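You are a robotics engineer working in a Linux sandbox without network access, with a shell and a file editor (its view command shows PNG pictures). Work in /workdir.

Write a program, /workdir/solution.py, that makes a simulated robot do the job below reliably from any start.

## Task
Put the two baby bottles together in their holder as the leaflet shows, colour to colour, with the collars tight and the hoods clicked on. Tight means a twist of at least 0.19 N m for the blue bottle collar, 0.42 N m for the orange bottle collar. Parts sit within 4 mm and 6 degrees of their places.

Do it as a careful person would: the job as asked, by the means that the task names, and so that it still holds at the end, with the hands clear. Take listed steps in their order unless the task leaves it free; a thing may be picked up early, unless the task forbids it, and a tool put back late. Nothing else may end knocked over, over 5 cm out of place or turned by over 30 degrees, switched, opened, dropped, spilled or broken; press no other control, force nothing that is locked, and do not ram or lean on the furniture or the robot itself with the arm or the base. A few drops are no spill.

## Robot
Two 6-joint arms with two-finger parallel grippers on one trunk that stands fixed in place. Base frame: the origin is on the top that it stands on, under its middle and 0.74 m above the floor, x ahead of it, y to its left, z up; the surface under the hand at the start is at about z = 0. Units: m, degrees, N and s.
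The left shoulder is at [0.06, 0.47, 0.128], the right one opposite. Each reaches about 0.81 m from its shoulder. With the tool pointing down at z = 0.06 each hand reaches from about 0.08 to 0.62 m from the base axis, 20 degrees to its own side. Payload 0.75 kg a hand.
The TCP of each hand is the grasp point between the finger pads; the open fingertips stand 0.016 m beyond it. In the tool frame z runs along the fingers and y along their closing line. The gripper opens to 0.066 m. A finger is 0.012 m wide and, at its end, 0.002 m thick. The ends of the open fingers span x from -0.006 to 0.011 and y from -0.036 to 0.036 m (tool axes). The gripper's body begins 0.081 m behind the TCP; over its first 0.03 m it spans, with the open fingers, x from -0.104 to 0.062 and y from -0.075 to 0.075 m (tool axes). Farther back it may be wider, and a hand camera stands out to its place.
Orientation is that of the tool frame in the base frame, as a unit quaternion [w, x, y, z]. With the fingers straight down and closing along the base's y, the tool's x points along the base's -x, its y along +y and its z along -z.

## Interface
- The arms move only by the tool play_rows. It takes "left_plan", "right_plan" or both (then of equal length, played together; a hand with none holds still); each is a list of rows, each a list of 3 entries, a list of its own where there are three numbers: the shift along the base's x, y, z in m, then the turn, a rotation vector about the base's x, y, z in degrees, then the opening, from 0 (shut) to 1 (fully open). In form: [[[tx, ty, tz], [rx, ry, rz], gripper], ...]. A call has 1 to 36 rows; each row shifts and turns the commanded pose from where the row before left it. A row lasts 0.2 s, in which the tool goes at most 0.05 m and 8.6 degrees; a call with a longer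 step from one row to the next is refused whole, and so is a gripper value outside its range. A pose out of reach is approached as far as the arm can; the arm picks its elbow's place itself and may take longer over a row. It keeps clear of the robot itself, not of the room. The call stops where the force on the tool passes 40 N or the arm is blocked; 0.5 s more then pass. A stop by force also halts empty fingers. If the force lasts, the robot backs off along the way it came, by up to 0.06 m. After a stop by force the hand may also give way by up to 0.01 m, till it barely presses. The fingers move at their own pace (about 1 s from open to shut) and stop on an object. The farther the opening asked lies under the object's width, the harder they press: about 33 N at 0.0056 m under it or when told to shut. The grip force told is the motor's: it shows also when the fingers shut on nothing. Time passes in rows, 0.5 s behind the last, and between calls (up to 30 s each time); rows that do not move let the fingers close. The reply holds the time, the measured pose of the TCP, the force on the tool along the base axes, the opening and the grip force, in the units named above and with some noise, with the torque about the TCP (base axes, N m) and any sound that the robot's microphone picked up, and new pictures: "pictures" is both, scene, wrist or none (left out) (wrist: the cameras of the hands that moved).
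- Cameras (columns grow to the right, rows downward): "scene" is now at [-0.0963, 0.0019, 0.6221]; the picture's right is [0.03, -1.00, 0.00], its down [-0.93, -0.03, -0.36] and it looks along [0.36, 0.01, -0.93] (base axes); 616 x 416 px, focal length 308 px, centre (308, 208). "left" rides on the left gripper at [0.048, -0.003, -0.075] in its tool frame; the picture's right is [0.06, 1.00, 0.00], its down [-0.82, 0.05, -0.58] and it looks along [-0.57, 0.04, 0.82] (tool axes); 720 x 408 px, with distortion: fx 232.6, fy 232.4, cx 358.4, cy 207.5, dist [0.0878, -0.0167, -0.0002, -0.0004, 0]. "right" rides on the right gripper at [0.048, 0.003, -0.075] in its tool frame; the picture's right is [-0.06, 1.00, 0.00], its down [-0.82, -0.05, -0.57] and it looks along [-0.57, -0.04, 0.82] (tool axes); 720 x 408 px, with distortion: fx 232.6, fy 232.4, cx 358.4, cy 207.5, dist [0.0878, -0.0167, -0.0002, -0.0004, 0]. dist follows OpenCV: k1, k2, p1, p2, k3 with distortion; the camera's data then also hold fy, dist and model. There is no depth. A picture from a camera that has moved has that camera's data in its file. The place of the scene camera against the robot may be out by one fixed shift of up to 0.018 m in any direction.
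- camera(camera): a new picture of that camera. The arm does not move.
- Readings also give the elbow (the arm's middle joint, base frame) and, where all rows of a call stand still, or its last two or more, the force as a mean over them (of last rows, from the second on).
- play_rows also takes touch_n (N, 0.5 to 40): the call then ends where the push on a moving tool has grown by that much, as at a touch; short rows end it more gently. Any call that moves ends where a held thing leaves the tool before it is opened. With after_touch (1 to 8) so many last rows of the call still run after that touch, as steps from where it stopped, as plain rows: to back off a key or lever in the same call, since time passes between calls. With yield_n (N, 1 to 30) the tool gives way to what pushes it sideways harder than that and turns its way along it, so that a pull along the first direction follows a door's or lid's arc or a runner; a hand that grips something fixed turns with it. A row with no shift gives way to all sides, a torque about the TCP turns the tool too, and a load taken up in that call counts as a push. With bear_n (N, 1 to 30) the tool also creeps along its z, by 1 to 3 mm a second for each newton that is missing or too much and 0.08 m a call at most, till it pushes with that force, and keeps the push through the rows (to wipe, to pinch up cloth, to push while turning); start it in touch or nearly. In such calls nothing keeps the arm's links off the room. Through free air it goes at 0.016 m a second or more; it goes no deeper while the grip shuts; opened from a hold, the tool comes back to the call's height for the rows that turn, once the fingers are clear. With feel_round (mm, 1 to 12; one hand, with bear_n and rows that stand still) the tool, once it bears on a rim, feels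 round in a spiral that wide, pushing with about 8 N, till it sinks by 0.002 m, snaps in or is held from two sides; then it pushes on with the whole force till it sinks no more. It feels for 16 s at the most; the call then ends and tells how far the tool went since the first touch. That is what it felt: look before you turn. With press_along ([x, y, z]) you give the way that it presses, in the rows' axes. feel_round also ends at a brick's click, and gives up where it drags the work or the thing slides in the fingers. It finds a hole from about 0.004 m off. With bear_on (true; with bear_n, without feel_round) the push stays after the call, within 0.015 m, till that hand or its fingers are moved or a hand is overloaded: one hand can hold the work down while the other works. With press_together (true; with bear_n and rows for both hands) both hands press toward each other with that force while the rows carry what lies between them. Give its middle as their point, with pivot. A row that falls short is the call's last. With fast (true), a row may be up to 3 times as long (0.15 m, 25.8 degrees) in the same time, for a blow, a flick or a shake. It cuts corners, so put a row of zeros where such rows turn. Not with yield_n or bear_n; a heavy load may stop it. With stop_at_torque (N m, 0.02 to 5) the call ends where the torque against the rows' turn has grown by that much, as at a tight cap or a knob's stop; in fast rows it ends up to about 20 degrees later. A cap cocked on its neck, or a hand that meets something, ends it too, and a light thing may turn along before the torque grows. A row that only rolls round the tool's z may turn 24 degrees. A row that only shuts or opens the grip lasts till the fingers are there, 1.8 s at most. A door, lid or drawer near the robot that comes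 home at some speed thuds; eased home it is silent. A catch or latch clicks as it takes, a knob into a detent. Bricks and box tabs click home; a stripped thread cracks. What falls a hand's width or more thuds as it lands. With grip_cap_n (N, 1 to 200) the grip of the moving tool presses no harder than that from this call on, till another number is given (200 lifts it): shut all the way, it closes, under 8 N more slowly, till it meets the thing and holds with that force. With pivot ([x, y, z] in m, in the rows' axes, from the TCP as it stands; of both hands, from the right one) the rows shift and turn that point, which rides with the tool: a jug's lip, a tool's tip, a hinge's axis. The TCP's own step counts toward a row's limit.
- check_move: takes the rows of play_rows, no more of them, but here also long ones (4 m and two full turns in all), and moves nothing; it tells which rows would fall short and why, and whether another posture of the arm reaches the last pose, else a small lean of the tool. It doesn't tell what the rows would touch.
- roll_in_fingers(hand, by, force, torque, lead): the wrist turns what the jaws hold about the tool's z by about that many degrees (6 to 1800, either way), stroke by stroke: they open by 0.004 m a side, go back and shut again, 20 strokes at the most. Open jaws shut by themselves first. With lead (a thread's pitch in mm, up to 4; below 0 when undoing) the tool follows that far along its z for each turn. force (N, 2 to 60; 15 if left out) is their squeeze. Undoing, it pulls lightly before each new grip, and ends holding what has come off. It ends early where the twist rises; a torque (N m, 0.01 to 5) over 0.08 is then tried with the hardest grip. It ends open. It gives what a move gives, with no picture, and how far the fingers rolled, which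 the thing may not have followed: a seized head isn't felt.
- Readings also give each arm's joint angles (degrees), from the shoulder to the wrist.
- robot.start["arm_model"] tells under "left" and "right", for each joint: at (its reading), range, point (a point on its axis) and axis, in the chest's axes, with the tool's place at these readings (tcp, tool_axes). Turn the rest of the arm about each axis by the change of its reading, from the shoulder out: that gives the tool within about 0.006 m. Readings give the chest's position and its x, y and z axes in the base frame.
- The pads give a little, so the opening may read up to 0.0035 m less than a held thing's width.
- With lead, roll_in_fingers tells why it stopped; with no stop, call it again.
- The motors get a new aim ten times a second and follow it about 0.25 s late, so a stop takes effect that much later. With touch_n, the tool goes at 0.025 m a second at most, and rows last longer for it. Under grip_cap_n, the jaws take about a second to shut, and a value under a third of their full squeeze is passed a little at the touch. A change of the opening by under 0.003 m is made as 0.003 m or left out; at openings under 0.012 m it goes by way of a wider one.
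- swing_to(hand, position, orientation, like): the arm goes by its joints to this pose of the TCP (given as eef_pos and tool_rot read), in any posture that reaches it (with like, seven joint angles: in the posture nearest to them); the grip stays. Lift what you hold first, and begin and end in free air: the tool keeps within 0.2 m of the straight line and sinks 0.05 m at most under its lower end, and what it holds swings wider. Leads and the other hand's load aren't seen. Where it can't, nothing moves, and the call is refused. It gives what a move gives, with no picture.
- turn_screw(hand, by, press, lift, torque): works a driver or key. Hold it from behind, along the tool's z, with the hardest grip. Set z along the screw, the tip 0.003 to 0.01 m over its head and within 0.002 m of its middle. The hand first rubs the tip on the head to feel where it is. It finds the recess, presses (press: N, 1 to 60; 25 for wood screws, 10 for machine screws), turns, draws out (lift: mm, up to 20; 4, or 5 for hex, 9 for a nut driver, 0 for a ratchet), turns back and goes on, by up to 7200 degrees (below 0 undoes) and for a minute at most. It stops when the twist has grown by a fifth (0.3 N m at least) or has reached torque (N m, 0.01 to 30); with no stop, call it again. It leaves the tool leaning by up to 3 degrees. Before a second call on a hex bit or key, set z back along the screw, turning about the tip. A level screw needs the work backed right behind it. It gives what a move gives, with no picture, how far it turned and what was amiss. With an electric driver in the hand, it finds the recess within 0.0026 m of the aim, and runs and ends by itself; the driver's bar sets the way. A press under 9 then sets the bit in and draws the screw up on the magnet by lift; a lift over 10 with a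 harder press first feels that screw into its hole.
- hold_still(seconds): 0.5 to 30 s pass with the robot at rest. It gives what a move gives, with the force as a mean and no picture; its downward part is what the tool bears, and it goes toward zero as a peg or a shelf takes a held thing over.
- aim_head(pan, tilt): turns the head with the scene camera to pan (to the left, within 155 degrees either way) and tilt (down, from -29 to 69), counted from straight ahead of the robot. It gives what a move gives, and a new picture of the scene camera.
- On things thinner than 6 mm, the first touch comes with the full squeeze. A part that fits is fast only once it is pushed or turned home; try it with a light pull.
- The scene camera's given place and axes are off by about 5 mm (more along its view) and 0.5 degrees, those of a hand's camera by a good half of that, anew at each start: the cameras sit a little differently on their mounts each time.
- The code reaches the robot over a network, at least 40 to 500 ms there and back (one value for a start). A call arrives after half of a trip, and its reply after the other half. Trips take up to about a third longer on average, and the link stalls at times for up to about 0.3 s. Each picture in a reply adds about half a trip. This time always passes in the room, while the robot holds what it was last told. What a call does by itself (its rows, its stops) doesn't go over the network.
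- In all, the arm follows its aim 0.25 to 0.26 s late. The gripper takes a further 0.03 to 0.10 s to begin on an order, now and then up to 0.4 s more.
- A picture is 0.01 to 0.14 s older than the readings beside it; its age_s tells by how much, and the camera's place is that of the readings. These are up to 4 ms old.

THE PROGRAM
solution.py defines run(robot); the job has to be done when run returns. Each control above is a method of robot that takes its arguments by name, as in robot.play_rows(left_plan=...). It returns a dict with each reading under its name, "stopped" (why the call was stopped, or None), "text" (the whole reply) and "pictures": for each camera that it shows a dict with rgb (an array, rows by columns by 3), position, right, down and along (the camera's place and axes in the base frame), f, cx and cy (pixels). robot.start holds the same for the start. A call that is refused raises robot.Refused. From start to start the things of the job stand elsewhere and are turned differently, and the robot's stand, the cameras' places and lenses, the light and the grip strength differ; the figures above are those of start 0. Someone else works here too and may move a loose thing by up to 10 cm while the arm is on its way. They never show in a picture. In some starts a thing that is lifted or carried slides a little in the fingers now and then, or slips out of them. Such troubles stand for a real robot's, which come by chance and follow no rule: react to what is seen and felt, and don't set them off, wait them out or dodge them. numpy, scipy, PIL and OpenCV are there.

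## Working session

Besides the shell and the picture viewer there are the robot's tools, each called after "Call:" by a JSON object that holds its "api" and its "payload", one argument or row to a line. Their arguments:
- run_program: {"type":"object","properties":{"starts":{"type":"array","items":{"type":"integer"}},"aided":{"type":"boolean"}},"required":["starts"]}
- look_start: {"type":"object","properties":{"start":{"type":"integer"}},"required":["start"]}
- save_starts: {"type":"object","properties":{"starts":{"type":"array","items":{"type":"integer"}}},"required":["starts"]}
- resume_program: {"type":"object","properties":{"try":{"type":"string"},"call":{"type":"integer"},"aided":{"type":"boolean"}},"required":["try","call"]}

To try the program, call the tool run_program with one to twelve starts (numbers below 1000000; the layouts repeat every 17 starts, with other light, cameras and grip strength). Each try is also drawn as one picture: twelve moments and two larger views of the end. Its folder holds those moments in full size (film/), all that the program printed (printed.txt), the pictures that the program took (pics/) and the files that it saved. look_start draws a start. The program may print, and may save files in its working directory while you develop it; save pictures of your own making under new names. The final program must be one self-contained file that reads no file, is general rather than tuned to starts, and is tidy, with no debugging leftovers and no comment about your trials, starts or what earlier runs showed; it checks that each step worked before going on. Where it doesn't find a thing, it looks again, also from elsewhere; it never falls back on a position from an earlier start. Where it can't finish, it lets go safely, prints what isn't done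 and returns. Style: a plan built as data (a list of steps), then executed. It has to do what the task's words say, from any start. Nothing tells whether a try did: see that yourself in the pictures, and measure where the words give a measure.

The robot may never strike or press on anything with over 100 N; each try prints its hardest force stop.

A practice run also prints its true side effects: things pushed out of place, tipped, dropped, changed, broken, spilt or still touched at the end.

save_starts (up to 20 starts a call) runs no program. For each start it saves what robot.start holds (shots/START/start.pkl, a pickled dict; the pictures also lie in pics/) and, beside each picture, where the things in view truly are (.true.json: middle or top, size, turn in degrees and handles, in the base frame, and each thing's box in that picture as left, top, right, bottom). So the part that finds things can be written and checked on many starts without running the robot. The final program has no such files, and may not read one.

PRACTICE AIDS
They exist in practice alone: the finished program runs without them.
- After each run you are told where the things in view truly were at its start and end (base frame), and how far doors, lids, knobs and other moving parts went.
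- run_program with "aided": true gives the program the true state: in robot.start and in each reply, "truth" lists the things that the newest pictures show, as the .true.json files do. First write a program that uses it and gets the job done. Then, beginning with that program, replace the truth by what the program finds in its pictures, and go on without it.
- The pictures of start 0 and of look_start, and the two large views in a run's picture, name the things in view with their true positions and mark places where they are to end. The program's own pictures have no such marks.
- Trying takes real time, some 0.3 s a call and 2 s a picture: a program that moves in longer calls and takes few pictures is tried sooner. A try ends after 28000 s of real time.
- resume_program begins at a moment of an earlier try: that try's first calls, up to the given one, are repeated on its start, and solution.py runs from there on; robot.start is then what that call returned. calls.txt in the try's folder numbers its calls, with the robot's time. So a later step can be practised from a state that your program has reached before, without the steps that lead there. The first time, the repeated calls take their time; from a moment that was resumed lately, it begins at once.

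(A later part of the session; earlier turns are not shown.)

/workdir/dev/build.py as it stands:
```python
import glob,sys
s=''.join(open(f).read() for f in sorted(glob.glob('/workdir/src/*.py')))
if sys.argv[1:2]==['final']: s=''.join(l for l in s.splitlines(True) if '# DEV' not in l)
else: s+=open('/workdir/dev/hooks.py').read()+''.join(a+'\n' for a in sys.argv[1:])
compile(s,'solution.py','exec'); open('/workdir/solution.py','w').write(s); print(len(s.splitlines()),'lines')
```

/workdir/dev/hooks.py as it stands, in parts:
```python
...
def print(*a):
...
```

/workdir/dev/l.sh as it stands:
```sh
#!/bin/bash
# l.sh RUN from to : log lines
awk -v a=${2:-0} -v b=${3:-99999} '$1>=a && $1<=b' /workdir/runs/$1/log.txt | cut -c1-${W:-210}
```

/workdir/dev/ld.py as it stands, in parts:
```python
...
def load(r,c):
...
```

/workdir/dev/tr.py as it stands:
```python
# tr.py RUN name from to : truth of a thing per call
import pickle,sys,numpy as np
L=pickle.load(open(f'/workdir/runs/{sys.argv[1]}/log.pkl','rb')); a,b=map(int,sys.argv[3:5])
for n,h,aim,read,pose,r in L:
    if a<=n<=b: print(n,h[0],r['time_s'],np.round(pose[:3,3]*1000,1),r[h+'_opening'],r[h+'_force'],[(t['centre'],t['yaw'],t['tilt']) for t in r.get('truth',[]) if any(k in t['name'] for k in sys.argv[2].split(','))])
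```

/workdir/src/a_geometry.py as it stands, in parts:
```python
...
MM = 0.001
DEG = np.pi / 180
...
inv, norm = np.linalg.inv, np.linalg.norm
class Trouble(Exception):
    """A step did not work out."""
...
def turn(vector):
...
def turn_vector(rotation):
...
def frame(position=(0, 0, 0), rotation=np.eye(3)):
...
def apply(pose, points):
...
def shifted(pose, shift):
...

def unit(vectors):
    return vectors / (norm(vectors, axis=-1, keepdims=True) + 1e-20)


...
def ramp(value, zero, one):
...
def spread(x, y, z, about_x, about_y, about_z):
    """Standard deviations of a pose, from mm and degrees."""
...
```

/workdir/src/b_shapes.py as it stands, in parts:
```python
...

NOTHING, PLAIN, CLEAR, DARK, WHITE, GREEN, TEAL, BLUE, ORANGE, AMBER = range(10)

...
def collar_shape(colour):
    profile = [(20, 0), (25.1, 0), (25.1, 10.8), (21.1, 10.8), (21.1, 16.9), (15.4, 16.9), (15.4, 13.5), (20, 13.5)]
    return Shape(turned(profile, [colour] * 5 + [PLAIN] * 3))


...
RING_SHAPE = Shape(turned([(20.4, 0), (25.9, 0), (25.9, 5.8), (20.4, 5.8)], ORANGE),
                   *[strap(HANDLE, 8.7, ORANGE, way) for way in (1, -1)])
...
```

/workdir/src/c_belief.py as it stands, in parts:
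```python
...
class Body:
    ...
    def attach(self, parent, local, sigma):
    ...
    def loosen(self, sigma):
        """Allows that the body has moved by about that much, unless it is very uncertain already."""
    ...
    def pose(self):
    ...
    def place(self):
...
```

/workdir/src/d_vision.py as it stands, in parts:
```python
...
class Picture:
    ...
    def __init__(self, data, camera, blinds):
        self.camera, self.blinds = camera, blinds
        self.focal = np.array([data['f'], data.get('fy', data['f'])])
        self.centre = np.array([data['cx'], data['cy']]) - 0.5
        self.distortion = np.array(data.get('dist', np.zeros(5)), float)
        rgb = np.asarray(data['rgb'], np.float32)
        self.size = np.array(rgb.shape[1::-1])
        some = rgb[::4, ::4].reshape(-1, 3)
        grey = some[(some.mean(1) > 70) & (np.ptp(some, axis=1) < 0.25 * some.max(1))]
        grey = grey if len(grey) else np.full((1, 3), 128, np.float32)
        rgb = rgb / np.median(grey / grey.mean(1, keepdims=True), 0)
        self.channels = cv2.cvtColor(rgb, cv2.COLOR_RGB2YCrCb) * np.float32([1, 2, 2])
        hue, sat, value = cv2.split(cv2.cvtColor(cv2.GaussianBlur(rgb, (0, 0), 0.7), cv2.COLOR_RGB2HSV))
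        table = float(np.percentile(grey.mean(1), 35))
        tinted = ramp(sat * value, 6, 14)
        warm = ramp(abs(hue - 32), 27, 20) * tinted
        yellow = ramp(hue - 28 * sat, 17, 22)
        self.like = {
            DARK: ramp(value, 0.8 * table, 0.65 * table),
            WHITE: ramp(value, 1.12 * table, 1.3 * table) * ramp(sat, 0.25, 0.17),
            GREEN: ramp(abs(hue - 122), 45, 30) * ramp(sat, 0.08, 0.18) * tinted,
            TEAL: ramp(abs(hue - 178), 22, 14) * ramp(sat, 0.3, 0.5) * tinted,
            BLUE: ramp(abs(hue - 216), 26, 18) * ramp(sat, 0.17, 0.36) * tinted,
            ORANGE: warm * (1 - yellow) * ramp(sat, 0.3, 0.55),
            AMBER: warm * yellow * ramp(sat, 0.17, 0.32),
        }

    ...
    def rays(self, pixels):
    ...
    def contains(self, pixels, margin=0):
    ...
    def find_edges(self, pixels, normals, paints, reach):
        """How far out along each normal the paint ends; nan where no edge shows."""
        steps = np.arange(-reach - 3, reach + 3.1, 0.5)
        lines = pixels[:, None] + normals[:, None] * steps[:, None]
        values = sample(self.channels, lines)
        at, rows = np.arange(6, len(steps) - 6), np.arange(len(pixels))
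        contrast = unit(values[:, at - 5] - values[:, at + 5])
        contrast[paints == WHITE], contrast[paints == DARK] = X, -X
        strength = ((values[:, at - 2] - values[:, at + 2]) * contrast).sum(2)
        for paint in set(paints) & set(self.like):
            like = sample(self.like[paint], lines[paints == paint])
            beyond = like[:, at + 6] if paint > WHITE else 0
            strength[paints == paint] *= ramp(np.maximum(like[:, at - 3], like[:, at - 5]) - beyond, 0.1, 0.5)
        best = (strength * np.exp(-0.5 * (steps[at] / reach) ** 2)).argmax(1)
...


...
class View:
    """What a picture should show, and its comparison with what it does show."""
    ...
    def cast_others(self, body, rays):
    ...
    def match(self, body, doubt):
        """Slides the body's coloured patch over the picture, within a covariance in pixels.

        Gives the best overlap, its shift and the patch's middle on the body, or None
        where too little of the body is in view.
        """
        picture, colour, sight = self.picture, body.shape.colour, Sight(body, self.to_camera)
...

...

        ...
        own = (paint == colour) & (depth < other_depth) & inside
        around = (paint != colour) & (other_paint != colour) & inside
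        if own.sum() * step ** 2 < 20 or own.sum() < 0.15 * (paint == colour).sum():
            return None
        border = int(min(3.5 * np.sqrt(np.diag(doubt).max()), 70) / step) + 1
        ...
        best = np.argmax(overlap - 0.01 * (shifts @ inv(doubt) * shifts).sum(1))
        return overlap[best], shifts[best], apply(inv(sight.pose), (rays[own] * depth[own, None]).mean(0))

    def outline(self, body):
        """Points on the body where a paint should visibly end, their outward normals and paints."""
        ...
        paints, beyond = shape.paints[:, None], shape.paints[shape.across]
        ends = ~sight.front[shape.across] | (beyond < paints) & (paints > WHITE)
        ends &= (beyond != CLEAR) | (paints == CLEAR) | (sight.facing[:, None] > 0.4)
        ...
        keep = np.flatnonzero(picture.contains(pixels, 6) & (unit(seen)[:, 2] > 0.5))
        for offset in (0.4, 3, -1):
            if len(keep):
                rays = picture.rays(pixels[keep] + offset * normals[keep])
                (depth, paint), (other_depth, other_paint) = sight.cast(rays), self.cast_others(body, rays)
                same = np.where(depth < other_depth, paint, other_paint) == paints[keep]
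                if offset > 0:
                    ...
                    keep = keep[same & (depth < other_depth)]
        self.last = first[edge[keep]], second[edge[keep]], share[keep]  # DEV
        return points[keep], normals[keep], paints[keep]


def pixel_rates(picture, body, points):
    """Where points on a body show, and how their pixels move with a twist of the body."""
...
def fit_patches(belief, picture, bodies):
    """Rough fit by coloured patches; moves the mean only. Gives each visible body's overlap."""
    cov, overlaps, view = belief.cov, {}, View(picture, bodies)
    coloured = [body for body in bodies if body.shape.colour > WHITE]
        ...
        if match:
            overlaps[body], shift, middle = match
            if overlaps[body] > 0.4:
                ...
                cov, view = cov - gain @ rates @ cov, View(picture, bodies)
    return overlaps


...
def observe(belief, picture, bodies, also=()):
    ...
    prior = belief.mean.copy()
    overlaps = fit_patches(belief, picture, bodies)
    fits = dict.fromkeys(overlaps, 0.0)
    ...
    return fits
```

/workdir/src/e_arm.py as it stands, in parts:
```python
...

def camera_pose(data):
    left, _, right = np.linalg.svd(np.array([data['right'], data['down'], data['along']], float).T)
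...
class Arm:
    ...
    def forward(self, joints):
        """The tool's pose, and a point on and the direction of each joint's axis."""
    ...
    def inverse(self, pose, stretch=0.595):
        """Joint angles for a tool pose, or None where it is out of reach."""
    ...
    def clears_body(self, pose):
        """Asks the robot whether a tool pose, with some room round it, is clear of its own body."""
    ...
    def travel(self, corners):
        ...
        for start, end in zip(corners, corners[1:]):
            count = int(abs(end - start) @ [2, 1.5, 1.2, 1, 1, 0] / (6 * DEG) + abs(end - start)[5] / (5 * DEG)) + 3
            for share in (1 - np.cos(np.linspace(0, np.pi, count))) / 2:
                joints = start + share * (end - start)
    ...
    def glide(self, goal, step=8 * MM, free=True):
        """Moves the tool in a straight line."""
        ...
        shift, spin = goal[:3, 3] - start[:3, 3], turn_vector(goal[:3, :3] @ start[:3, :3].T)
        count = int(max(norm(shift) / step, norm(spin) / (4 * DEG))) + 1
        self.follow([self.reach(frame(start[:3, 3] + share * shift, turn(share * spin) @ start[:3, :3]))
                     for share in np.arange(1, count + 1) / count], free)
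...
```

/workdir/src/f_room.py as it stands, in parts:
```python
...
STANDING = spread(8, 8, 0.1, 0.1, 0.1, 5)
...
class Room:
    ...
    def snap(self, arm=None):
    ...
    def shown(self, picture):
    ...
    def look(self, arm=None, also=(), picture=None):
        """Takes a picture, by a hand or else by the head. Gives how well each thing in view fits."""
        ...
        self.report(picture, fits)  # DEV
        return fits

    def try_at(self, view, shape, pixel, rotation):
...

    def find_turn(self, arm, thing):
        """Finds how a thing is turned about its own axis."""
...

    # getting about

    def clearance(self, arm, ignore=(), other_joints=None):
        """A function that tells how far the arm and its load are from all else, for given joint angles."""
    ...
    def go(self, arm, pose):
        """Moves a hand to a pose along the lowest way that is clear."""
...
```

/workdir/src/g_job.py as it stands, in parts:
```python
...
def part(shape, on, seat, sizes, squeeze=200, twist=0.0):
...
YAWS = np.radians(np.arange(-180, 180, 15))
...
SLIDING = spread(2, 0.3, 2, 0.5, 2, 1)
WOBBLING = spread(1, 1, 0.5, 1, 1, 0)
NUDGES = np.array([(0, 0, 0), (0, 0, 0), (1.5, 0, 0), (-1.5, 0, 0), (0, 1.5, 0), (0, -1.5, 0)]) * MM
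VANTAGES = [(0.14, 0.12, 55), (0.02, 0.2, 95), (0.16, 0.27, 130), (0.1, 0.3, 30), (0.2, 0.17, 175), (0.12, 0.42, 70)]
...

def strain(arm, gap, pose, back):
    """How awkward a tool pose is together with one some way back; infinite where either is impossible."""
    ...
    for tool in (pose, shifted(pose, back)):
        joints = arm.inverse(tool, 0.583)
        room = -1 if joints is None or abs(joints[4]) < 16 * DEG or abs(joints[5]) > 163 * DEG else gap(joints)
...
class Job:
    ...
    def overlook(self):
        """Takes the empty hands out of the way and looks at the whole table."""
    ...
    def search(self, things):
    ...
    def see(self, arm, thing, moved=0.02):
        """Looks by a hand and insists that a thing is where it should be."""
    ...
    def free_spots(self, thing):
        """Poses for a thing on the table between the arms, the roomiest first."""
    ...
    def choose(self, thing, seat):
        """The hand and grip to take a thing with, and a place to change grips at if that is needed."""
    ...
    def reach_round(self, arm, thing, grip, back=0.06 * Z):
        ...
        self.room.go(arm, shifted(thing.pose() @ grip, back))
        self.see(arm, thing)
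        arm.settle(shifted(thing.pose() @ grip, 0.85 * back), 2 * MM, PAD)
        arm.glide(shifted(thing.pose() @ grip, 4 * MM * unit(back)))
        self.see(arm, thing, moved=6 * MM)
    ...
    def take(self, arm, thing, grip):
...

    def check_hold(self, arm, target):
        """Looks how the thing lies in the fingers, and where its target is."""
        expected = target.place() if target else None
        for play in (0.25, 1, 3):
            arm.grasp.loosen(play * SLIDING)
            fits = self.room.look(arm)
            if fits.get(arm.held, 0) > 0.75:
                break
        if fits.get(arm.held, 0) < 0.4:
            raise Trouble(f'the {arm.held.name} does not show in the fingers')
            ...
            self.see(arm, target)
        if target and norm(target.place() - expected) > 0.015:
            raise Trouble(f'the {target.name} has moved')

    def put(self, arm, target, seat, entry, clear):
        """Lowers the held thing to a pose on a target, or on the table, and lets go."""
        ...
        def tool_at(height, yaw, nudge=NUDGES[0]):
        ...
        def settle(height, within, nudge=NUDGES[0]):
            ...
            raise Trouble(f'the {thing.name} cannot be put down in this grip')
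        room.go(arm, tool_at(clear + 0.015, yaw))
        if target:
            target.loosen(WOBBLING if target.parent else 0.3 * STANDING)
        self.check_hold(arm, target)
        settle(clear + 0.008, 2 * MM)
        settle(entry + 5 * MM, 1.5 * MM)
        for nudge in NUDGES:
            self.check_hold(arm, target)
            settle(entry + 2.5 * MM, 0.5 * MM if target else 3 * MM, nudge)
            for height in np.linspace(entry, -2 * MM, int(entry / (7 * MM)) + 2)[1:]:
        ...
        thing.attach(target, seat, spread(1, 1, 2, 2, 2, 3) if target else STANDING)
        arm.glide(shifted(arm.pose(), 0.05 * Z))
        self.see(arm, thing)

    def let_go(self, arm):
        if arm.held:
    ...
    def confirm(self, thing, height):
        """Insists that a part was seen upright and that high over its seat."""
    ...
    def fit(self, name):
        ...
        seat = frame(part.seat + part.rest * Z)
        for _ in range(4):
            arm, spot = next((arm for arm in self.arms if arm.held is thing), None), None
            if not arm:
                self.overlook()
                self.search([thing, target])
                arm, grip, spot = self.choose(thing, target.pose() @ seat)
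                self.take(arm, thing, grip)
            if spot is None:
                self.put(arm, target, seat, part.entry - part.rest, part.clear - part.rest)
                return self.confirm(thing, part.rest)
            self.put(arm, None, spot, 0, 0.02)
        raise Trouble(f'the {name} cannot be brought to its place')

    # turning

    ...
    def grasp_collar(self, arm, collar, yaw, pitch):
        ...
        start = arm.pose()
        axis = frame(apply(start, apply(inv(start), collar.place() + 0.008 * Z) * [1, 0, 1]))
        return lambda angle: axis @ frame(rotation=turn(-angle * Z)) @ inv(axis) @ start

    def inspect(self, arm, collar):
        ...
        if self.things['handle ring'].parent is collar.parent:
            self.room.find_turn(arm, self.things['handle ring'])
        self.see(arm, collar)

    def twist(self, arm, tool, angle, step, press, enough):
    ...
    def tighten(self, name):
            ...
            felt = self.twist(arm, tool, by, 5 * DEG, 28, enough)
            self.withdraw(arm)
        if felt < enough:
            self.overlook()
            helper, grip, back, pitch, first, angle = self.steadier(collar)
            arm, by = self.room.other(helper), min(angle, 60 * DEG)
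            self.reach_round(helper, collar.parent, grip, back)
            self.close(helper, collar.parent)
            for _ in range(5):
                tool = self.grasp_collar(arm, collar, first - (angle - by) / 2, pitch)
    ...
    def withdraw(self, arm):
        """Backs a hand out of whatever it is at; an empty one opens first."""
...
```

```bash
cd /workdir; export OMP_NUM_THREADS=1 OPENBLAS_NUM_THREADS=1; cat > dev/ed.py <<'EOF'
import glob
def rep(f,*pairs):
    p=glob.glob(f'/workdir/src/{f}_*.py')[0] if len(f)==1 else f; s=open(p).read()
    for a,b in zip(pairs[::2],pairs[1::2]):
        assert s.count(a)==1,(s.count(a),a); s=s.replace(a,b)
    open(p,'w').write(s)
def block(f,start,end,new):
    p=glob.glob(f'/workdir/src/{f}_*.py')[0] if len(f)==1 else f; s=open(p).read()
    assert s.count(start)==1,(s.count(start),start); i=s.index(start); j=s.index(end,i+len(start)); open(p,'w').write(s[:i]+new+s[j:])
EOF
python3 - <<'EOF'
exec(open('/workdir/dev/ed.py').read())
rep('b',"NOTHING, PLAIN, CLEAR, DARK, WHITE, GREEN, TEAL, BLUE, ORANGE, AMBER = range(10)","NOTHING, SHADE, PLAIN, CLEAR, DARK, WHITE, GREEN, TEAL, BLUE, ORANGE, AMBER = range(11)",
 "[colour] * 5 + [PLAIN] * 3","[colour] * 5 + [SHADE] * 3")
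rep('d',"""            BLUE: ramp(abs(hue - 216), 26, 18) * ramp(sat, 0.17, 0.36) * tinted,
            ORANGE: warm * (1 - yellow) * ramp(sat, 0.3, 0.55),
""","""            BLUE: ramp(abs(hue - 216), 26, 18) * np.maximum(ramp(sat, 0.17, 0.36), pale) * tinted,
            ORANGE: warm * np.maximum((1 - yellow) * ramp(sat, 0.3, 0.55), pale),
""","        yellow = ramp(hue - 28 * sat, 17, 22)\n","        yellow, pale = ramp(hue - 28 * sat, 17, 22), 0.35 * ramp(sat, 0.12, 0.26)\n",
"(beyond < paints) & (paints > WHITE)","(beyond < paints) & (beyond > SHADE) & (paints > WHITE)",
"around = (paint != colour) & (other_paint != colour) & inside","around = ~np.isin(paint, (colour, SHADE)) & (other_paint != colour) & inside",
"""        Gives the best overlap, its shift and the patch's middle on the body, or None
        where too little of the body is in view.
""","""        Gives the best overlap, its shift, the patch's middle on the body and the share
        of the patch that is in view, or None where that is too little.
""",
"""        if own.sum() * step ** 2 < 20 or own.sum() < 0.15 * (paint == colour).sum():
""","""        seen = own.sum() / max((paint == colour).sum(), 1) * picture.contains(pixels).sum() / len(points)
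        if own.sum() * step ** 2 < 20 or seen < 0.1:
""",
"(rays[own] * depth[own, None]).mean(0))\n","(rays[own] * depth[own, None]).mean(0)), seen\n",
"""        for offset in (0.4, 3, -1):
""","""        behind = np.zeros((len(points), 3), int)
        for column, offset in enumerate((0.4, 3, -1)):
""",
"""                same = np.where(depth""","""                behind[keep, column] = other_paint
                same = np.where(depth""",
"""        self.last = first""","""        if len(keep) and CLEAR in paints:  # the edges of things behind would be taken for a clear one
            within = self.cast_others(body, picture.rays(pixels[keep] - 3 * normals[keep]))[1]
            keep = keep[(paints[keep] != CLEAR) | (behind[keep] == within[:, None]).all(1)]
        self.last = first""",
'''Gives each visible body's overlap."""''','''Gives each visible body's overlap and share in view."""''',
"cov, overlaps, view = belief.cov, {}, View(picture, bodies)","cov, overlaps, seen, view = belief.cov, {}, {}, View(picture, bodies)",
"overlaps[body], shift, middle = match","overlaps[body], shift, middle, seen[body] = match",
"    return overlaps\n","    return overlaps, seen\n",
"overlaps = fit_patches(","overlaps, seen = fit_patches(",
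"    return fits\n","    return {body: fit for body, fit in fits.items() if fit > 0.6 or seen.get(body, 1) > 0.5}\n")
block('f',"    def find_turn(","    # getting about",'''    def find_turn(self, picture, thing, body, turns):
        """Gives a body, which is the thing or carries it, whichever of the turns suits the picture best."""
        base, offers = body.base, []
        for change in turns:
            body.base = base @ change
            view = View(picture, self.shown(picture))
            points, normals, paints = view.outline(thing)
            if len(points):
                offsets = picture.find_edges(pixel_rates(picture, thing, points)[0], normals, paints, 3)
                offers.append((np.nansum(1 - (offsets / 3) ** 2) - 6 * (norm(change - frame()) > 0.01), body.base))
        body.base = max(offers, key=lambda offer: offer[0], default=(0, base))[1]
        self.log('find_turn', np.round([offer[0] for offer in offers]).astype(int).tolist(), turn_vector((inv(base) @ body.base)[:3, :3]) / DEG)  # DEV

''')
rep('e',"""            count = int(abs(end - start) @ [2, 1.5, 1.2, 1, 1, 0] / (6 * DEG) + abs(end - start)[5] / (5 * DEG)) + 3
""","""            poses = [self.forward(joints)[0] for joints in np.linspace(start, end, 7)]
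            count = int(6 * max(steps_between(a, b, 22 * MM, 5 * DEG) for a, b in zip(poses, poses[1:]))) + 3
""","""        count = int(max(norm(shift) / step, norm(spin) / (4 * DEG))) + 1
""","""        count = int(steps_between(start, goal, step, 4 * DEG)) + 1
""","def camera_pose(data):","""def steps_between(start, end, length, angle):
    return max(norm((end - start)[:3, 3]) / length, norm(turn_vector(end[:3, :3] @ start[:3, :3].T)) / angle)


def camera_pose(data):""")
rep('a',"def unit(vectors):","""def pivoted(point, vector):
    \"\"\"A turn about an axis through a point.\"\"\"
    return frame(point, turn(vector)) @ frame(-np.asarray(point))


def unit(vectors):""")
rep('g',"""        expected = target.place() if target else None
        for play in (0.25, 1, 3):
            arm.grasp.loosen(play * SLIDING)
            fits = self.room.look(arm)
            if fits.get(arm.held, 0) > 0.75:
                break
""","""        expected, picture = target.place() if target else None, self.room.snap(arm)
        for play in (0.4, 1.5, 4):
            arm.grasp.loosen(play * SLIDING)
            fits = self.room.look(arm, picture=picture)
            if fits.get(arm.held, 0) > 0.75:
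                break
        if swung:
            self.room.find_turn(picture, arm.held, arm.grasp, [pivoted(-0.027 * X, a * DEG * Y) for a in range(-14, 15)])
            arm.grasp.loosen(0.4 * SLIDING)
            fits = self.room.look(arm, picture=picture)
""","def check_hold(self, arm, target):","def check_hold(self, arm, target, swung=False):",
"""        room.go(arm, tool_at(clear + 0.015, yaw))
""","""        hangs = CLEAR in thing.shape.paints  # its clear foot shows best against the socket's floor
        room.go(arm, tool_at(clear + 0.012, yaw) @ frame(-8 * MM * hangs * X))
""","""        self.check_hold(arm, target)
        settle(clear + 0.008, 2 * MM)
        settle(entry + 5 * MM, 1.5 * MM)
""","""        self.check_hold(arm, target, hangs)
        settle(clear + 5 * MM, 2 * MM)
        settle(entry + 5 * MM, 2 * MM)
""","0.5 * MM if target else 3 * MM","0.6 * MM if target else 3 * MM",
"""        arm.glide(shifted(arm.pose(), 0.05 * Z))
        self.see(arm, thing)
""","""        self.see(arm, thing)
        arm.glide(shifted(arm.pose(), 0.045 * Z))
""",
"""            self.room.find_turn(arm, self.things['handle ring'])
        self.see(arm, collar)
""","""            ring, picture = self.things['handle ring'], self.room.snap(arm)
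            ring.loosen(spread(1, 1, 0.3, 0.5, 0.5, 3))
            if self.room.look(arm, picture=picture).get(ring, 0) < 0.85:
                self.room.find_turn(picture, ring, ring, [pivoted(0 * Z, a * DEG * Z) for a in range(-90, 90, 2)])
                ring.loosen(spread(1, 1, 0.3, 0.5, 0.5, 3))
        self.see(arm, collar)
""",
"""        axis = frame(apply(start, apply(inv(start), collar.place() + 0.008 * Z) * [1, 0, 1]))
        return lambda angle: axis @ frame(rotation=turn(-angle * Z)) @ inv(axis) @ start
""","""        middle = apply(start, apply(inv(start), collar.place() + 0.008 * Z) * [1, 0, 1])
        return lambda angle: pivoted(middle, -angle * Z) @ start
""")
EOF
cat > /tmp/a.py <<'EOF'
exec(open('/workdir/dev/ld.py').read())
for r,c in[('022_start1','39'),('022_start1','43'),('022_start1','51'),('021','43'),('021','46')]:
    job,arm=load(r,c); print(arm.grasp.base[:3,:3].round(2).tolist()); job.check_hold(arm,job.things['holder'],True)
job,arm=load('022_start1','65'); job.room.look(arm)
job,arm=load('022_start3','107'); job.room.look(arm)
EOF
python3 /tmp/a.py | cut -c1-220
```

```text
[[-0.98, 0.0, -0.18], [0.0, 1.0, 0.0], [0.18, 0.0, -0.98]]
look left n=6 bbott 0.95 [-1.3, 1.7, -0.7] t0.6/4 
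find_turn [48, 53, 50, 55, 71, 62, 65, 65, 66, 75, 92, 95, 74, 68, 74, 63, 65, 65, 62, 67, 70, 57, 57, 67, 65, 59, 56, 54, 55] [0.0, -3.0, 0.0]
look left n=6 bbott 1.00 [-1.1, 0.1, 1.1] t4.1/4 
[[-0.98, 0.0, -0.18], [0.0, 1.0, 0.0], [0.18, 0.0, -0.98]]
look left n=6 bbott 0.95 [-1.1, 1.6, -0.4] t0.3/3 
find_turn [45, 52, 52, 54, 70, 54, 57, 63, 65, 70, 96, 90, 71, 66, 73, 62, 63, 74, 83, 59, 58, 64, 70, 63, 62, 59, 54, 53, 58] [0.0, -4.0, 0.0]
look left n=6 bbott 1.00 [-0.8, 0.1, 1.8] t4.0/3 
[[-0.98, 0.0, -0.18], [0.0, 1.0, 0.0], [0.18, 0.0, -0.98]]
look left n=6 bbott 0.97 [-1.9, 1.8, -0.7] t0.2/3; hold 0.88 [-0.6, -0.4, 0.0] t0.1/0 
find_turn [49, 51, 55, 48, 73, 59, 60, 61, 64, 70, 93, 92, 72, 67, 76, 61, 61, 78, 86, 58, 58, 68, 64, 64, 58, 54, 56, 58, 57] [0.0, -4.0, 0.0]
look left n=6 bbott 0.98 [-1.6, 0.3, 1.6] t3.8/3; hold 0.89 [-0.7, -0.3, 0.0] t0.1/0 
[[-1.0, 0.0, -0.0], [0.0, 1.0, 0.0], [0.0, 0.0, -1.0]]
look left n=5 bbott 0.94 [-0.7, -1.9, -0.2] t0.3/0 
find_turn [4, 21, 31, 38, 42, 37, 55, 55, 47, 43, 57, 57, 70, 51, 50, 56, 49, 49, 57, 72, 60, 55, 60, 54, 52, 49, 44] [0.0, 7.0, 0.0]
look left n=4 bbott 0.95 [-1.4, 1.4, -3.4] t6.5/0 
[[-1.0, 0.0, -0.0], [0.0, 1.0, 0.0], [0.0, 0.0, -1.0]]
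look left n=5 bbott 0.96 [-1.2, -1.5, 0.3] t0.1/0 
find_turn [3, 21, 32, 38, 41, 39, 57, 55, 50, 46, 58, 54, 70, 49, 49, 61, 50, 50, 57, 68, 62, 52, 55, 55, 50, 46, 43] [0.0, 0.0, 0.0]
look left n=5 bbott 0.98 [-1.2, -1.5, 0.6] t0.1/0 
look right n=5  
look right n=4 hring 0.98 [1.4, -0.5, 0.5] t0.5/0 yaw-0.3 
```

```bash
cd /workdir; export OMP_NUM_THREADS=1 OPENBLAS_NUM_THREADS=1; python3 - <<'EOF'
exec(open('/workdir/dev/ed.py').read())
rep('d',"""        behind = np.zeros((len(points), 3), int)
        for column, offset in enumerate((0.4, 3, -1)):
""","""        for offset in (0.4, 3, -1):
""","                behind[keep, column] = other_paint\n","",
"contrast[paints == WHITE], contrast[paints == DARK] = X, -X","contrast[np.isin(paints, (WHITE, CLEAR))], contrast[paints == DARK] = X, -X")
block('d',"        if len(keep) and CLEAR in paints:","        self.last =","")
EOF
python3 /tmp/a.py | cut -c1-220 | grep -v '^\[\['; SC=3 CROP=270,10,450,290 COLS=3 python3 dev/v.py 022_start1 39r 021:43r 022_start2:$(grep -m1 -A3 'go right \[0.16' runs/022_start2/log.txt | grep -m1 look | cut -d' ' -f1)r
```

```text
look left n=6 bbott 0.97 [-1.4, 2.0, -0.7] t0.2/4 
find_turn [26, 28, 33, 49, 57, 54, 58, 68, 74, 78, 97, 83, 69, 61, 68, 64, 66, 68, 68, 63, 65, 83, 76, 65, 59, 56, 55, 53, 52] [0.0, -4.0, 0.0]
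look left n=6 bbott 1.00 [-1.1, 0.1, 1.3] t4.2/4 
look left n=6 bbott 0.95 [-1.1, 1.6, -0.4] t0.3/3 
find_turn [24, 33, 31, 43, 61, 51, 60, 72, 73, 79, 99, 94, 72, 65, 68, 63, 64, 60, 58, 63, 81, 71, 67, 64, 59, 56, 54, 52, 51] [0.0, -4.0, 0.0]
look left n=6 bbott 1.00 [-0.8, 0.1, 1.8] t4.0/3 
look left n=6 bbott 0.97 [-1.9, 1.8, -0.6] t0.2/3; hold 0.88 [-0.6, -0.4, 0.0] t0.1/0 
find_turn [25, 33, 33, 40, 62, 52, 60, 69, 69, 81, 98, 97, 76, 65, 71, 60, 61, 61, 58, 73, 84, 69, 65, 59, 55, 51, 50, 52, 50] [0.0, -4.0, 0.0]
look left n=6 bbott 0.98 [-1.6, 0.3, 1.6] t3.8/3; hold 0.89 [-0.7, -0.3, 0.0] t0.1/0 
look left n=5 bbott 0.94 [-0.7, -1.8, -0.2] t0.3/0 
find_turn [0, 6, 14, 17, 21, 26, 46, 51, 46, 48, 65, 62, 83, 60, 55, 65, 73, 87, 62, 56, 51, 45, 46, 46, 46, 46, 45] [0.0, 5.0, 0.0]
look left n=4 bbott 0.97 [-1.3, 0.5, -2.4] t4.7/0 
look left n=5 bbott 0.94 [-1.2, -1.5, 0.2] t0.1/0 
find_turn [0, 7, 15, 17, 23, 28, 47, 50, 48, 51, 62, 64, 91, 69, 59, 60, 72, 88, 70, 60, 52, 46, 46, 44, 45, 43, 41] [0.0, 0.0, 0.0]
look left n=5 bbott 0.94 [-1.2, -1.5, 0.4] t0.1/0 
look right n=5  
look right n=4 hring 0.98 [1.4, -0.5, 0.5] t0.5/0 yaw-0.3 
```

View /workdir/tmp/m.png

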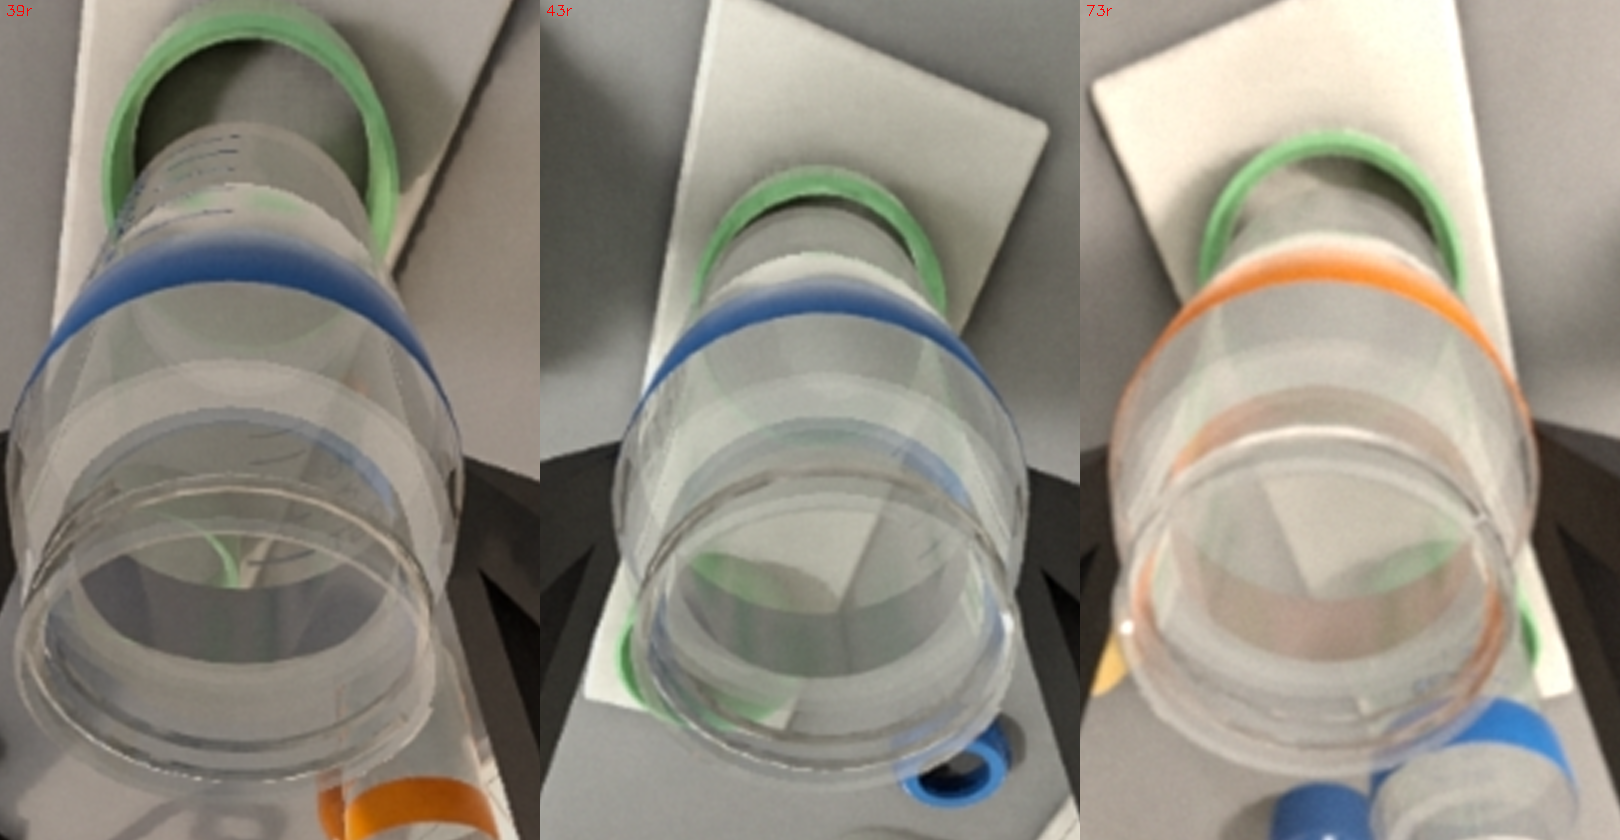

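```bash
cd /workdir; export OMP_NUM_THREADS=1 OPENBLAS_NUM_THREADS=1
python3 - <<'EOF'
exec(open('/workdir/dev/ed.py').read())
block('g',"        if swung:\n","        if fits.get(arm.held, 0) < 0.4","")
rep('g',"def check_hold(self, arm, target, swung=False):","def check_hold(self, arm, target):",
"NUDGES = np.array([(0, 0, 0), (0, 0, 0), (1.5, 0, 0), (-1.5, 0, 0), (0, 1.5, 0), (0, -1.5, 0)]) * MM",
"NUDGES = np.array([(0, 0, 0), (0, 0, 0), (2, 0, 0), (-2, 0, 0), (4.5, 0, 0), (-4.5, 0, 0), (0, 1.5, 0), (0, -1.5, 0)]) * MM",
"""        expected, picture = target.place() if target else None, self.room.snap(arm)
""","""        picture = self.room.snap(arm)
""","""        if target and norm(target.place() - expected) > 0.015:
            raise Trouble(f'the {target.name} has moved')
""","",
"self.room.find_turn(picture, ring, ring, [pivoted(0 * Z, a * DEG * Z) for a in range(-90, 90, 2)])","self.room.find_turn(picture, ring)")
block('f',"    def find_turn(","    # getting about",'''    def find_turn(self, picture, thing):
        """Finds roughly how a thing is turned about its own axis."""
        view, base, offers = View(picture, self.shown(picture)), thing.base, []
        for yaw in np.radians(np.arange(-90, 90, 5)):
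            thing.base = base @ frame(rotation=turn(yaw * Z))
            offers.append(((view.match(thing, 4 * np.eye(2)) or [0])[0], thing.base))
        thing.base = max(offers, key=lambda offer: offer[0])[1]

''')
block('g',"    def put(self","    def let_go(",'''    def put(self, arm, target, seat, entry=0.0, clear=0.02):
        """Lowers the held thing to a pose on a target, or on the table, and lets go."""
        thing, room = arm.held, self.room

        def tool_at(height, yaw, nudge=NUDGES[0]):
            pose = (target.pose() if target else frame()) @ seat @ frame(height * Z, turn(yaw * Z))
            tool = pose @ inv(thing.pose()) @ arm.pose()
            return shifted(tool, tool[:3, :3] @ nudge * [1, 1, 0])

        def settle(height, within, nudge=NUDGES[0]):
            arm.settle(tool_at(height, yaw, nudge), within, apply(inv(arm.pose()), thing.place()))

        def hover():
            gap = room.clearance(arm, self.column(thing) if target else [thing])
            costs = {yaw: strain(arm, gap, tool_at(0, yaw), (clear + 0.008) * Z, 0.59)
                     for yaw in ((0, np.pi) if thing.shape is RING_SHAPE else YAWS)}
            for yaw in sorted(costs, key=costs.get):
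                if costs[yaw] < np.inf and arm.clears_body(tool_at(0, yaw)):
                    room.go(arm, tool_at(clear + 0.012, yaw))
                    return yaw
            raise Trouble(f'the {thing.name} cannot be put down in this grip')

        def lower(nudge):
            for height in np.linspace(entry, -2 * MM, int(entry / (7 * MM)) + 2)[1:]:
                arm.glide(tool_at(height, yaw, nudge), step=2 * MM, free=False)
                left = arm.pose()[2, 3] - tool_at(0, yaw)[2, 3]
                room.log('lower', height / MM, 'left', left / MM, 'off', (arm.pose() - tool_at(0, yaw))[:2, 3] / MM)  # DEV
                if left > height + 4.5 * MM:
                    break
            return left

        for _ in range(3):
            yaw = hover()
            if target:
                target.loosen(WOBBLING if target.parent else 0.3 * STANDING)
            self.check_hold(arm, target)
            if norm((tool_at(0, yaw) - arm.pose())[:2, 3]) < 0.012:
                break
        if clear > entry:
            settle(clear + 5 * MM, 2 * MM)
        settle(entry + 5 * MM, 2 * MM)
        for nudge in NUDGES:
            self.check_hold(arm, target)
            settle(entry + 2.5 * MM, 0.6 * MM if target else 3 * MM, nudge)
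            if lower(nudge) < 2 * MM or not target:
                break
            arm.glide(tool_at(entry + 5 * MM, yaw), step=3 * MM)
        else:
            raise Trouble(f'the {thing.name} does not go in')
        arm.glide(shifted(arm.pose(), 0.3 * MM * Z), free=False)
        self.let_go(arm)
        thing.attach(target, seat, spread(1, 1, 2, 2, 2, 3) if target else STANDING)
        self.see(arm, thing)
        arm.glide(shifted(arm.pose(), 0.045 * Z))

''')
rep('g',"def strain(arm, gap, pose, back):","def strain(arm, gap, pose, back, farthest=0.583):","joints = arm.inverse(tool, 0.583)","joints = arm.inverse(tool, farthest)")
block('g',"        for _ in range(4):\n            arm, spot = next(","    # turning",'''        for _ in range(4):
            self.overlook()
            self.search([thing, target])
            arm, grip, spot = self.choose(thing, target.pose() @ seat)
            self.take(arm, thing, grip)
            if spot is None:
                self.put(arm, target, seat, part.entry - part.rest, part.clear - part.rest)
                return self.confirm(thing, part.rest)
            self.put(arm, None, spot)
        raise Trouble(f'the {name} cannot be brought to its place')

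''')
rep('g',"""                self.withdraw(arm)

    def review""","""                self.withdraw(arm)
        for arm in self.arms:
            for spot in self.free_spots(arm.held) if arm.held else []:
                with suppress(Trouble, self.robot.Refused):
                    if arm.held:
                        self.put(arm, None, spot)

    def review""")
EOF
python3 dev/build.py "TRIES=2"
```

```text
1649 lines
```

Call:
{"api": "run_program", "payload": {
  "starts": [1,2,3,4],
  "aided": true
}}

```text
start 1: the program ran to its end; ended at 597 s after 235 calls; force stops 0; side effects: none; picture: runs/023_start1/film.png
truly, at the start (base frame, m): bottle holder middle [0.188, -0.098, 0.015], turned -89.0 degrees; blue baby bottle middle [0.07, 0.126, 0.058], turned 123.0 degrees; bottle teat middle [0.064, 0.237, 0.021], turned -154.0 degrees; orange baby bottle middle [0.309, -0.204, 0.058], turned -161.0 degrees; bottle teat middle [0.075, -0.242, 0.021], turned -31.0 degrees; orange handle ring middle [0.246, -0.494, 0.025], turned 132.0 degrees; blue bottle collar middle [0.119, -0.329, 0.009], turned -84.0 degrees; blue bottle hood middle [0.208, 0.282, 0.022], turned 79.0 degrees; orange bottle collar middle [0.296, 0.14, 0.009], turned -34.0 degrees; orange bottle hood middle [0.333, -0.29, 0.022], turned -177.0 degrees; mug middle [0.53, 0.42, 0.048], turned -50.0 degrees; leaflet middle [0.487, -0.166, 0.133], turned -92.0 degrees
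truly, at the end (base frame, m): bottle holder middle [0.188, -0.098, 0.015], turned -89.0 degrees; blue baby bottle middle [0.187, -0.038, 0.064], turned 138.0 degrees; bottle teat middle [0.187, -0.039, 0.137], turned -138.0 degrees; orange baby bottle middle [0.188, -0.158, 0.064], turned -145.0 degrees; bottle teat middle [0.32, 0.0, 0.021], turned -63.0 degrees; orange handle ring middle [0.188, -0.157, 0.085], turned -89.0 degrees; blue bottle collar middle [0.119, -0.329, 0.009], turned -84.0 degrees; blue bottle hood middle [0.208, 0.282, 0.022], turned 79.0 degrees; orange bottle collar middle [0.296, 0.14, 0.009], turned -34.0 degrees; orange bottle hood middle [0.333, -0.29, 0.022], turned -177.0 degrees; mug middle [0.53, 0.42, 0.048], turned -50.0 degrees; leaflet middle [0.487, -0.166, 0.133], turned -92.0 degrees
147 fit orange teat: the orange bottle is not where it was
196 fit orange bottle: the orange bottle is nowhere to be seen
232 fit orange bottle: the orange bottle is nowhere to be seen
235 Not done: fit the orange bottle, fit the orange teat, fit the blue collar, screw the blue collar, tighten the blue collar, fit the orange collar, screw the orange collar,
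235 pics 70 real 513 cpu 32

start 2: the program ran to its end; ended at 638 s after 239 calls; force stops 0; side effects: none; picture: runs/023_start2/film.png
truly, at the start (base frame, m): bottle holder middle [0.158, 0.047, 0.015], turned 99.0 degrees; blue baby bottle middle [0.024, 0.12, 0.058], turned 76.0 degrees; bottle teat middle [0.276, 0.097, 0.021], turned -133.0 degrees; orange baby bottle middle [0.041, -0.168, 0.058], turned 0.0 degrees; bottle teat middle [0.238, -0.211, 0.021], turned -121.0 degrees; orange handle ring middle [0.43, -0.283, 0.025], turned 179.0 degrees; blue bottle collar middle [-0.007, -0.322, 0.009], turned -41.0 degrees; blue bottle hood middle [0.212, 0.222, 0.022], turned -106.0 degrees; orange bottle collar middle [0.272, 0.332, 0.009], turned 72.0 degrees; orange bottle hood middle [0.123, -0.337, 0.022], turned -132.0 degrees; leaflet middle [0.461, 0.058, 0.133], turned -93.0 degrees
truly, at the end (base frame, m): bottle holder middle [0.158, 0.047, 0.015], turned 99.0 degrees; blue baby bottle middle [0.149, 0.106, 0.064], turned 86.0 degrees; bottle teat middle [0.149, 0.107, 0.137], turned -153.0 degrees; orange baby bottle middle [0.167, -0.013, 0.064], turned -7.0 degrees; bottle teat middle [0.279, -0.001, 0.021], turned -118.0 degrees; orange handle ring middle [0.168, -0.013, 0.085], turned -81.0 degrees; blue bottle collar middle [-0.007, -0.322, 0.009], turned -41.0 degrees; blue bottle hood middle [0.212, 0.222, 0.022], turned -106.0 degrees; orange bottle collar middle [0.272, 0.332, 0.009], turned 72.0 degrees; orange bottle hood middle [0.123, -0.337, 0.022], turned -132.0 degrees; mug middle [0.53, 0.52, 0.048], turned -50.0 degrees; leaflet middle [0.461, 0.058, 0.133], turned -93.0 degrees
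152 fit orange teat: the orange bottle is not where it was
200 fit orange bottle: the orange bottle is nowhere to be seen
236 fit orange bottle: the orange bottle is nowhere to be seen
239 Not done: fit the orange bottle, fit the orange teat, fit the blue collar, screw the blue collar, tighten the blue collar, fit the orange collar, screw the orange collar,
239 pics 70 real 547 cpu 32

start 3: the program ran to its end; ended at 653 s after 280 calls; force stops 0; side effects: bb blue collar is still touched; picture: runs/023_start3/film.png
truly, at the start (base frame, m): bottle holder middle [0.175, -0.029, 0.015], turned 102.0 degrees; blue baby bottle middle [0.077, 0.231, 0.058], turned -172.0 degrees; bottle teat middle [0.323, 0.273, 0.021], turned -180.0 degrees; orange baby bottle middle [0.315, -0.087, 0.058], turned 165.0 degrees; bottle teat middle [0.208, 0.135, 0.021], turned -7.0 degrees; orange handle ring middle [0.218, -0.243, 0.025], turned 173.0 degrees; blue bottle collar middle [0.22, -0.464, 0.009], turned -30.0 degrees; blue bottle hood middle [0.24, 0.274, 0.022], turned 40.0 degrees; orange bottle collar middle [0.311, 0.102, 0.009], turned 94.0 degrees; orange bottle hood middle [0.063, -0.21, 0.022], turned 36.0 degrees; leaflet middle [0.491, -0.05, 0.133], turned -97.0 degrees
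truly, at the end (base frame, m): bottle holder middle [0.175, -0.029, 0.015], turned 102.0 degrees; blue baby bottle middle [0.163, 0.029, 0.064], turned -168.0 degrees; bottle teat middle [0.256, 0.127, 0.013], turned -75.0 degrees; orange baby bottle middle [0.171, -0.091, 0.069], turned 168.0 degrees; bottle teat middle [0.295, -0.092, 0.013], turned -79.0 degrees; orange handle ring middle [0.163, -0.092, 0.088], turned -87.0 degrees; blue bottle collar middle [0.041, 0.117, 0.046], turned -135.0 degrees; blue bottle hood middle [0.24, 0.274, 0.022], turned 40.0 degrees; orange bottle collar middle [0.312, 0.102, 0.009], turned 94.0 degrees; orange bottle hood middle [0.063, -0.21, 0.022], turned 36.0 degrees; mug middle [0.53, 0.52, 0.048], turned -50.0 degrees
175 fit blue collar: the blue bottle is not where it was
222 fit blue bottle: the blue bottle is nowhere to be seen
268 fit blue bottle: the blue bottle is nowhere to be seen
280 Not done: fit the blue bottle, fit the blue collar, screw the blue collar, tighten the blue collar, fit the orange collar, screw the orange collar, align the handle ring,
280 pics 83 real 712 cpu 40

start 4: the program ran to its end; ended at 470 s after 219 calls; force stops 0; side effects: none; picture: runs/023_start4/film.png
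truly, at the start (base frame, m): bottle holder middle [0.185, 0.138, 0.015], turned -86.0 degrees; blue baby bottle middle [0.292, -0.033, 0.058], turned 179.0 degrees; bottle teat middle [0.209, 0.512, 0.021], turned -112.0 degrees; orange baby bottle middle [0.15, -0.247, 0.058], turned -159.0 degrees; bottle teat middle [0.091, -0.006, 0.021], turned -169.0 degrees; orange handle ring middle [-0.011, -0.218, 0.025], turned -105.0 degrees; blue bottle collar middle [0.272, -0.197, 0.009], turned 49.0 degrees; blue bottle hood middle [0.295, 0.242, 0.022], turned 37.0 degrees; orange bottle collar middle [0.286, 0.354, 0.009], turned -19.0 degrees; orange bottle hood middle [0.085, -0.118, 0.022], turned -115.0 degrees; leaflet middle [0.491, 0.051, 0.133], turned -96.0 degrees; mug middle [0.53, 0.62, 0.048], turned -50.0 degrees
truly, at the end (base frame, m): bottle holder middle [0.185, 0.138, 0.015], turned -86.0 degrees; blue baby bottle middle [0.182, 0.199, 0.064], turned 168.0 degrees; bottle teat middle [0.183, 0.199, 0.137], turned -170.0 degrees; orange baby bottle middle [0.19, 0.078, 0.064], turned -156.0 degrees; bottle teat middle [0.303, -0.001, 0.021], turned 147.0 degrees; orange handle ring middle [0.19, 0.077, 0.085], turned -86.0 degrees; blue bottle collar middle [0.272, -0.197, 0.009], turned 49.0 degrees; blue bottle hood middle [0.295, 0.242, 0.022], turned 37.0 degrees; orange bottle collar middle [0.286, 0.354, 0.009], turned -19.0 degrees; orange bottle hood middle [0.085, -0.118, 0.022], turned -115.0 degrees; leaflet middle [0.491, 0.051, 0.133], turned -96.0 degrees
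155 fit orange teat: the orange bottle is not where it was
203 fit orange bottle: the orange bottle is nowhere to be seen
215 fit orange bottle: the orange bottle is not where it was
219 Not done: fit the orange bottle, fit the orange teat, fit the blue collar, screw the blue collar, tighten the blue collar, fit the orange collar, screw the orange collar,
219 pics 62 real 428 cpu 29
```

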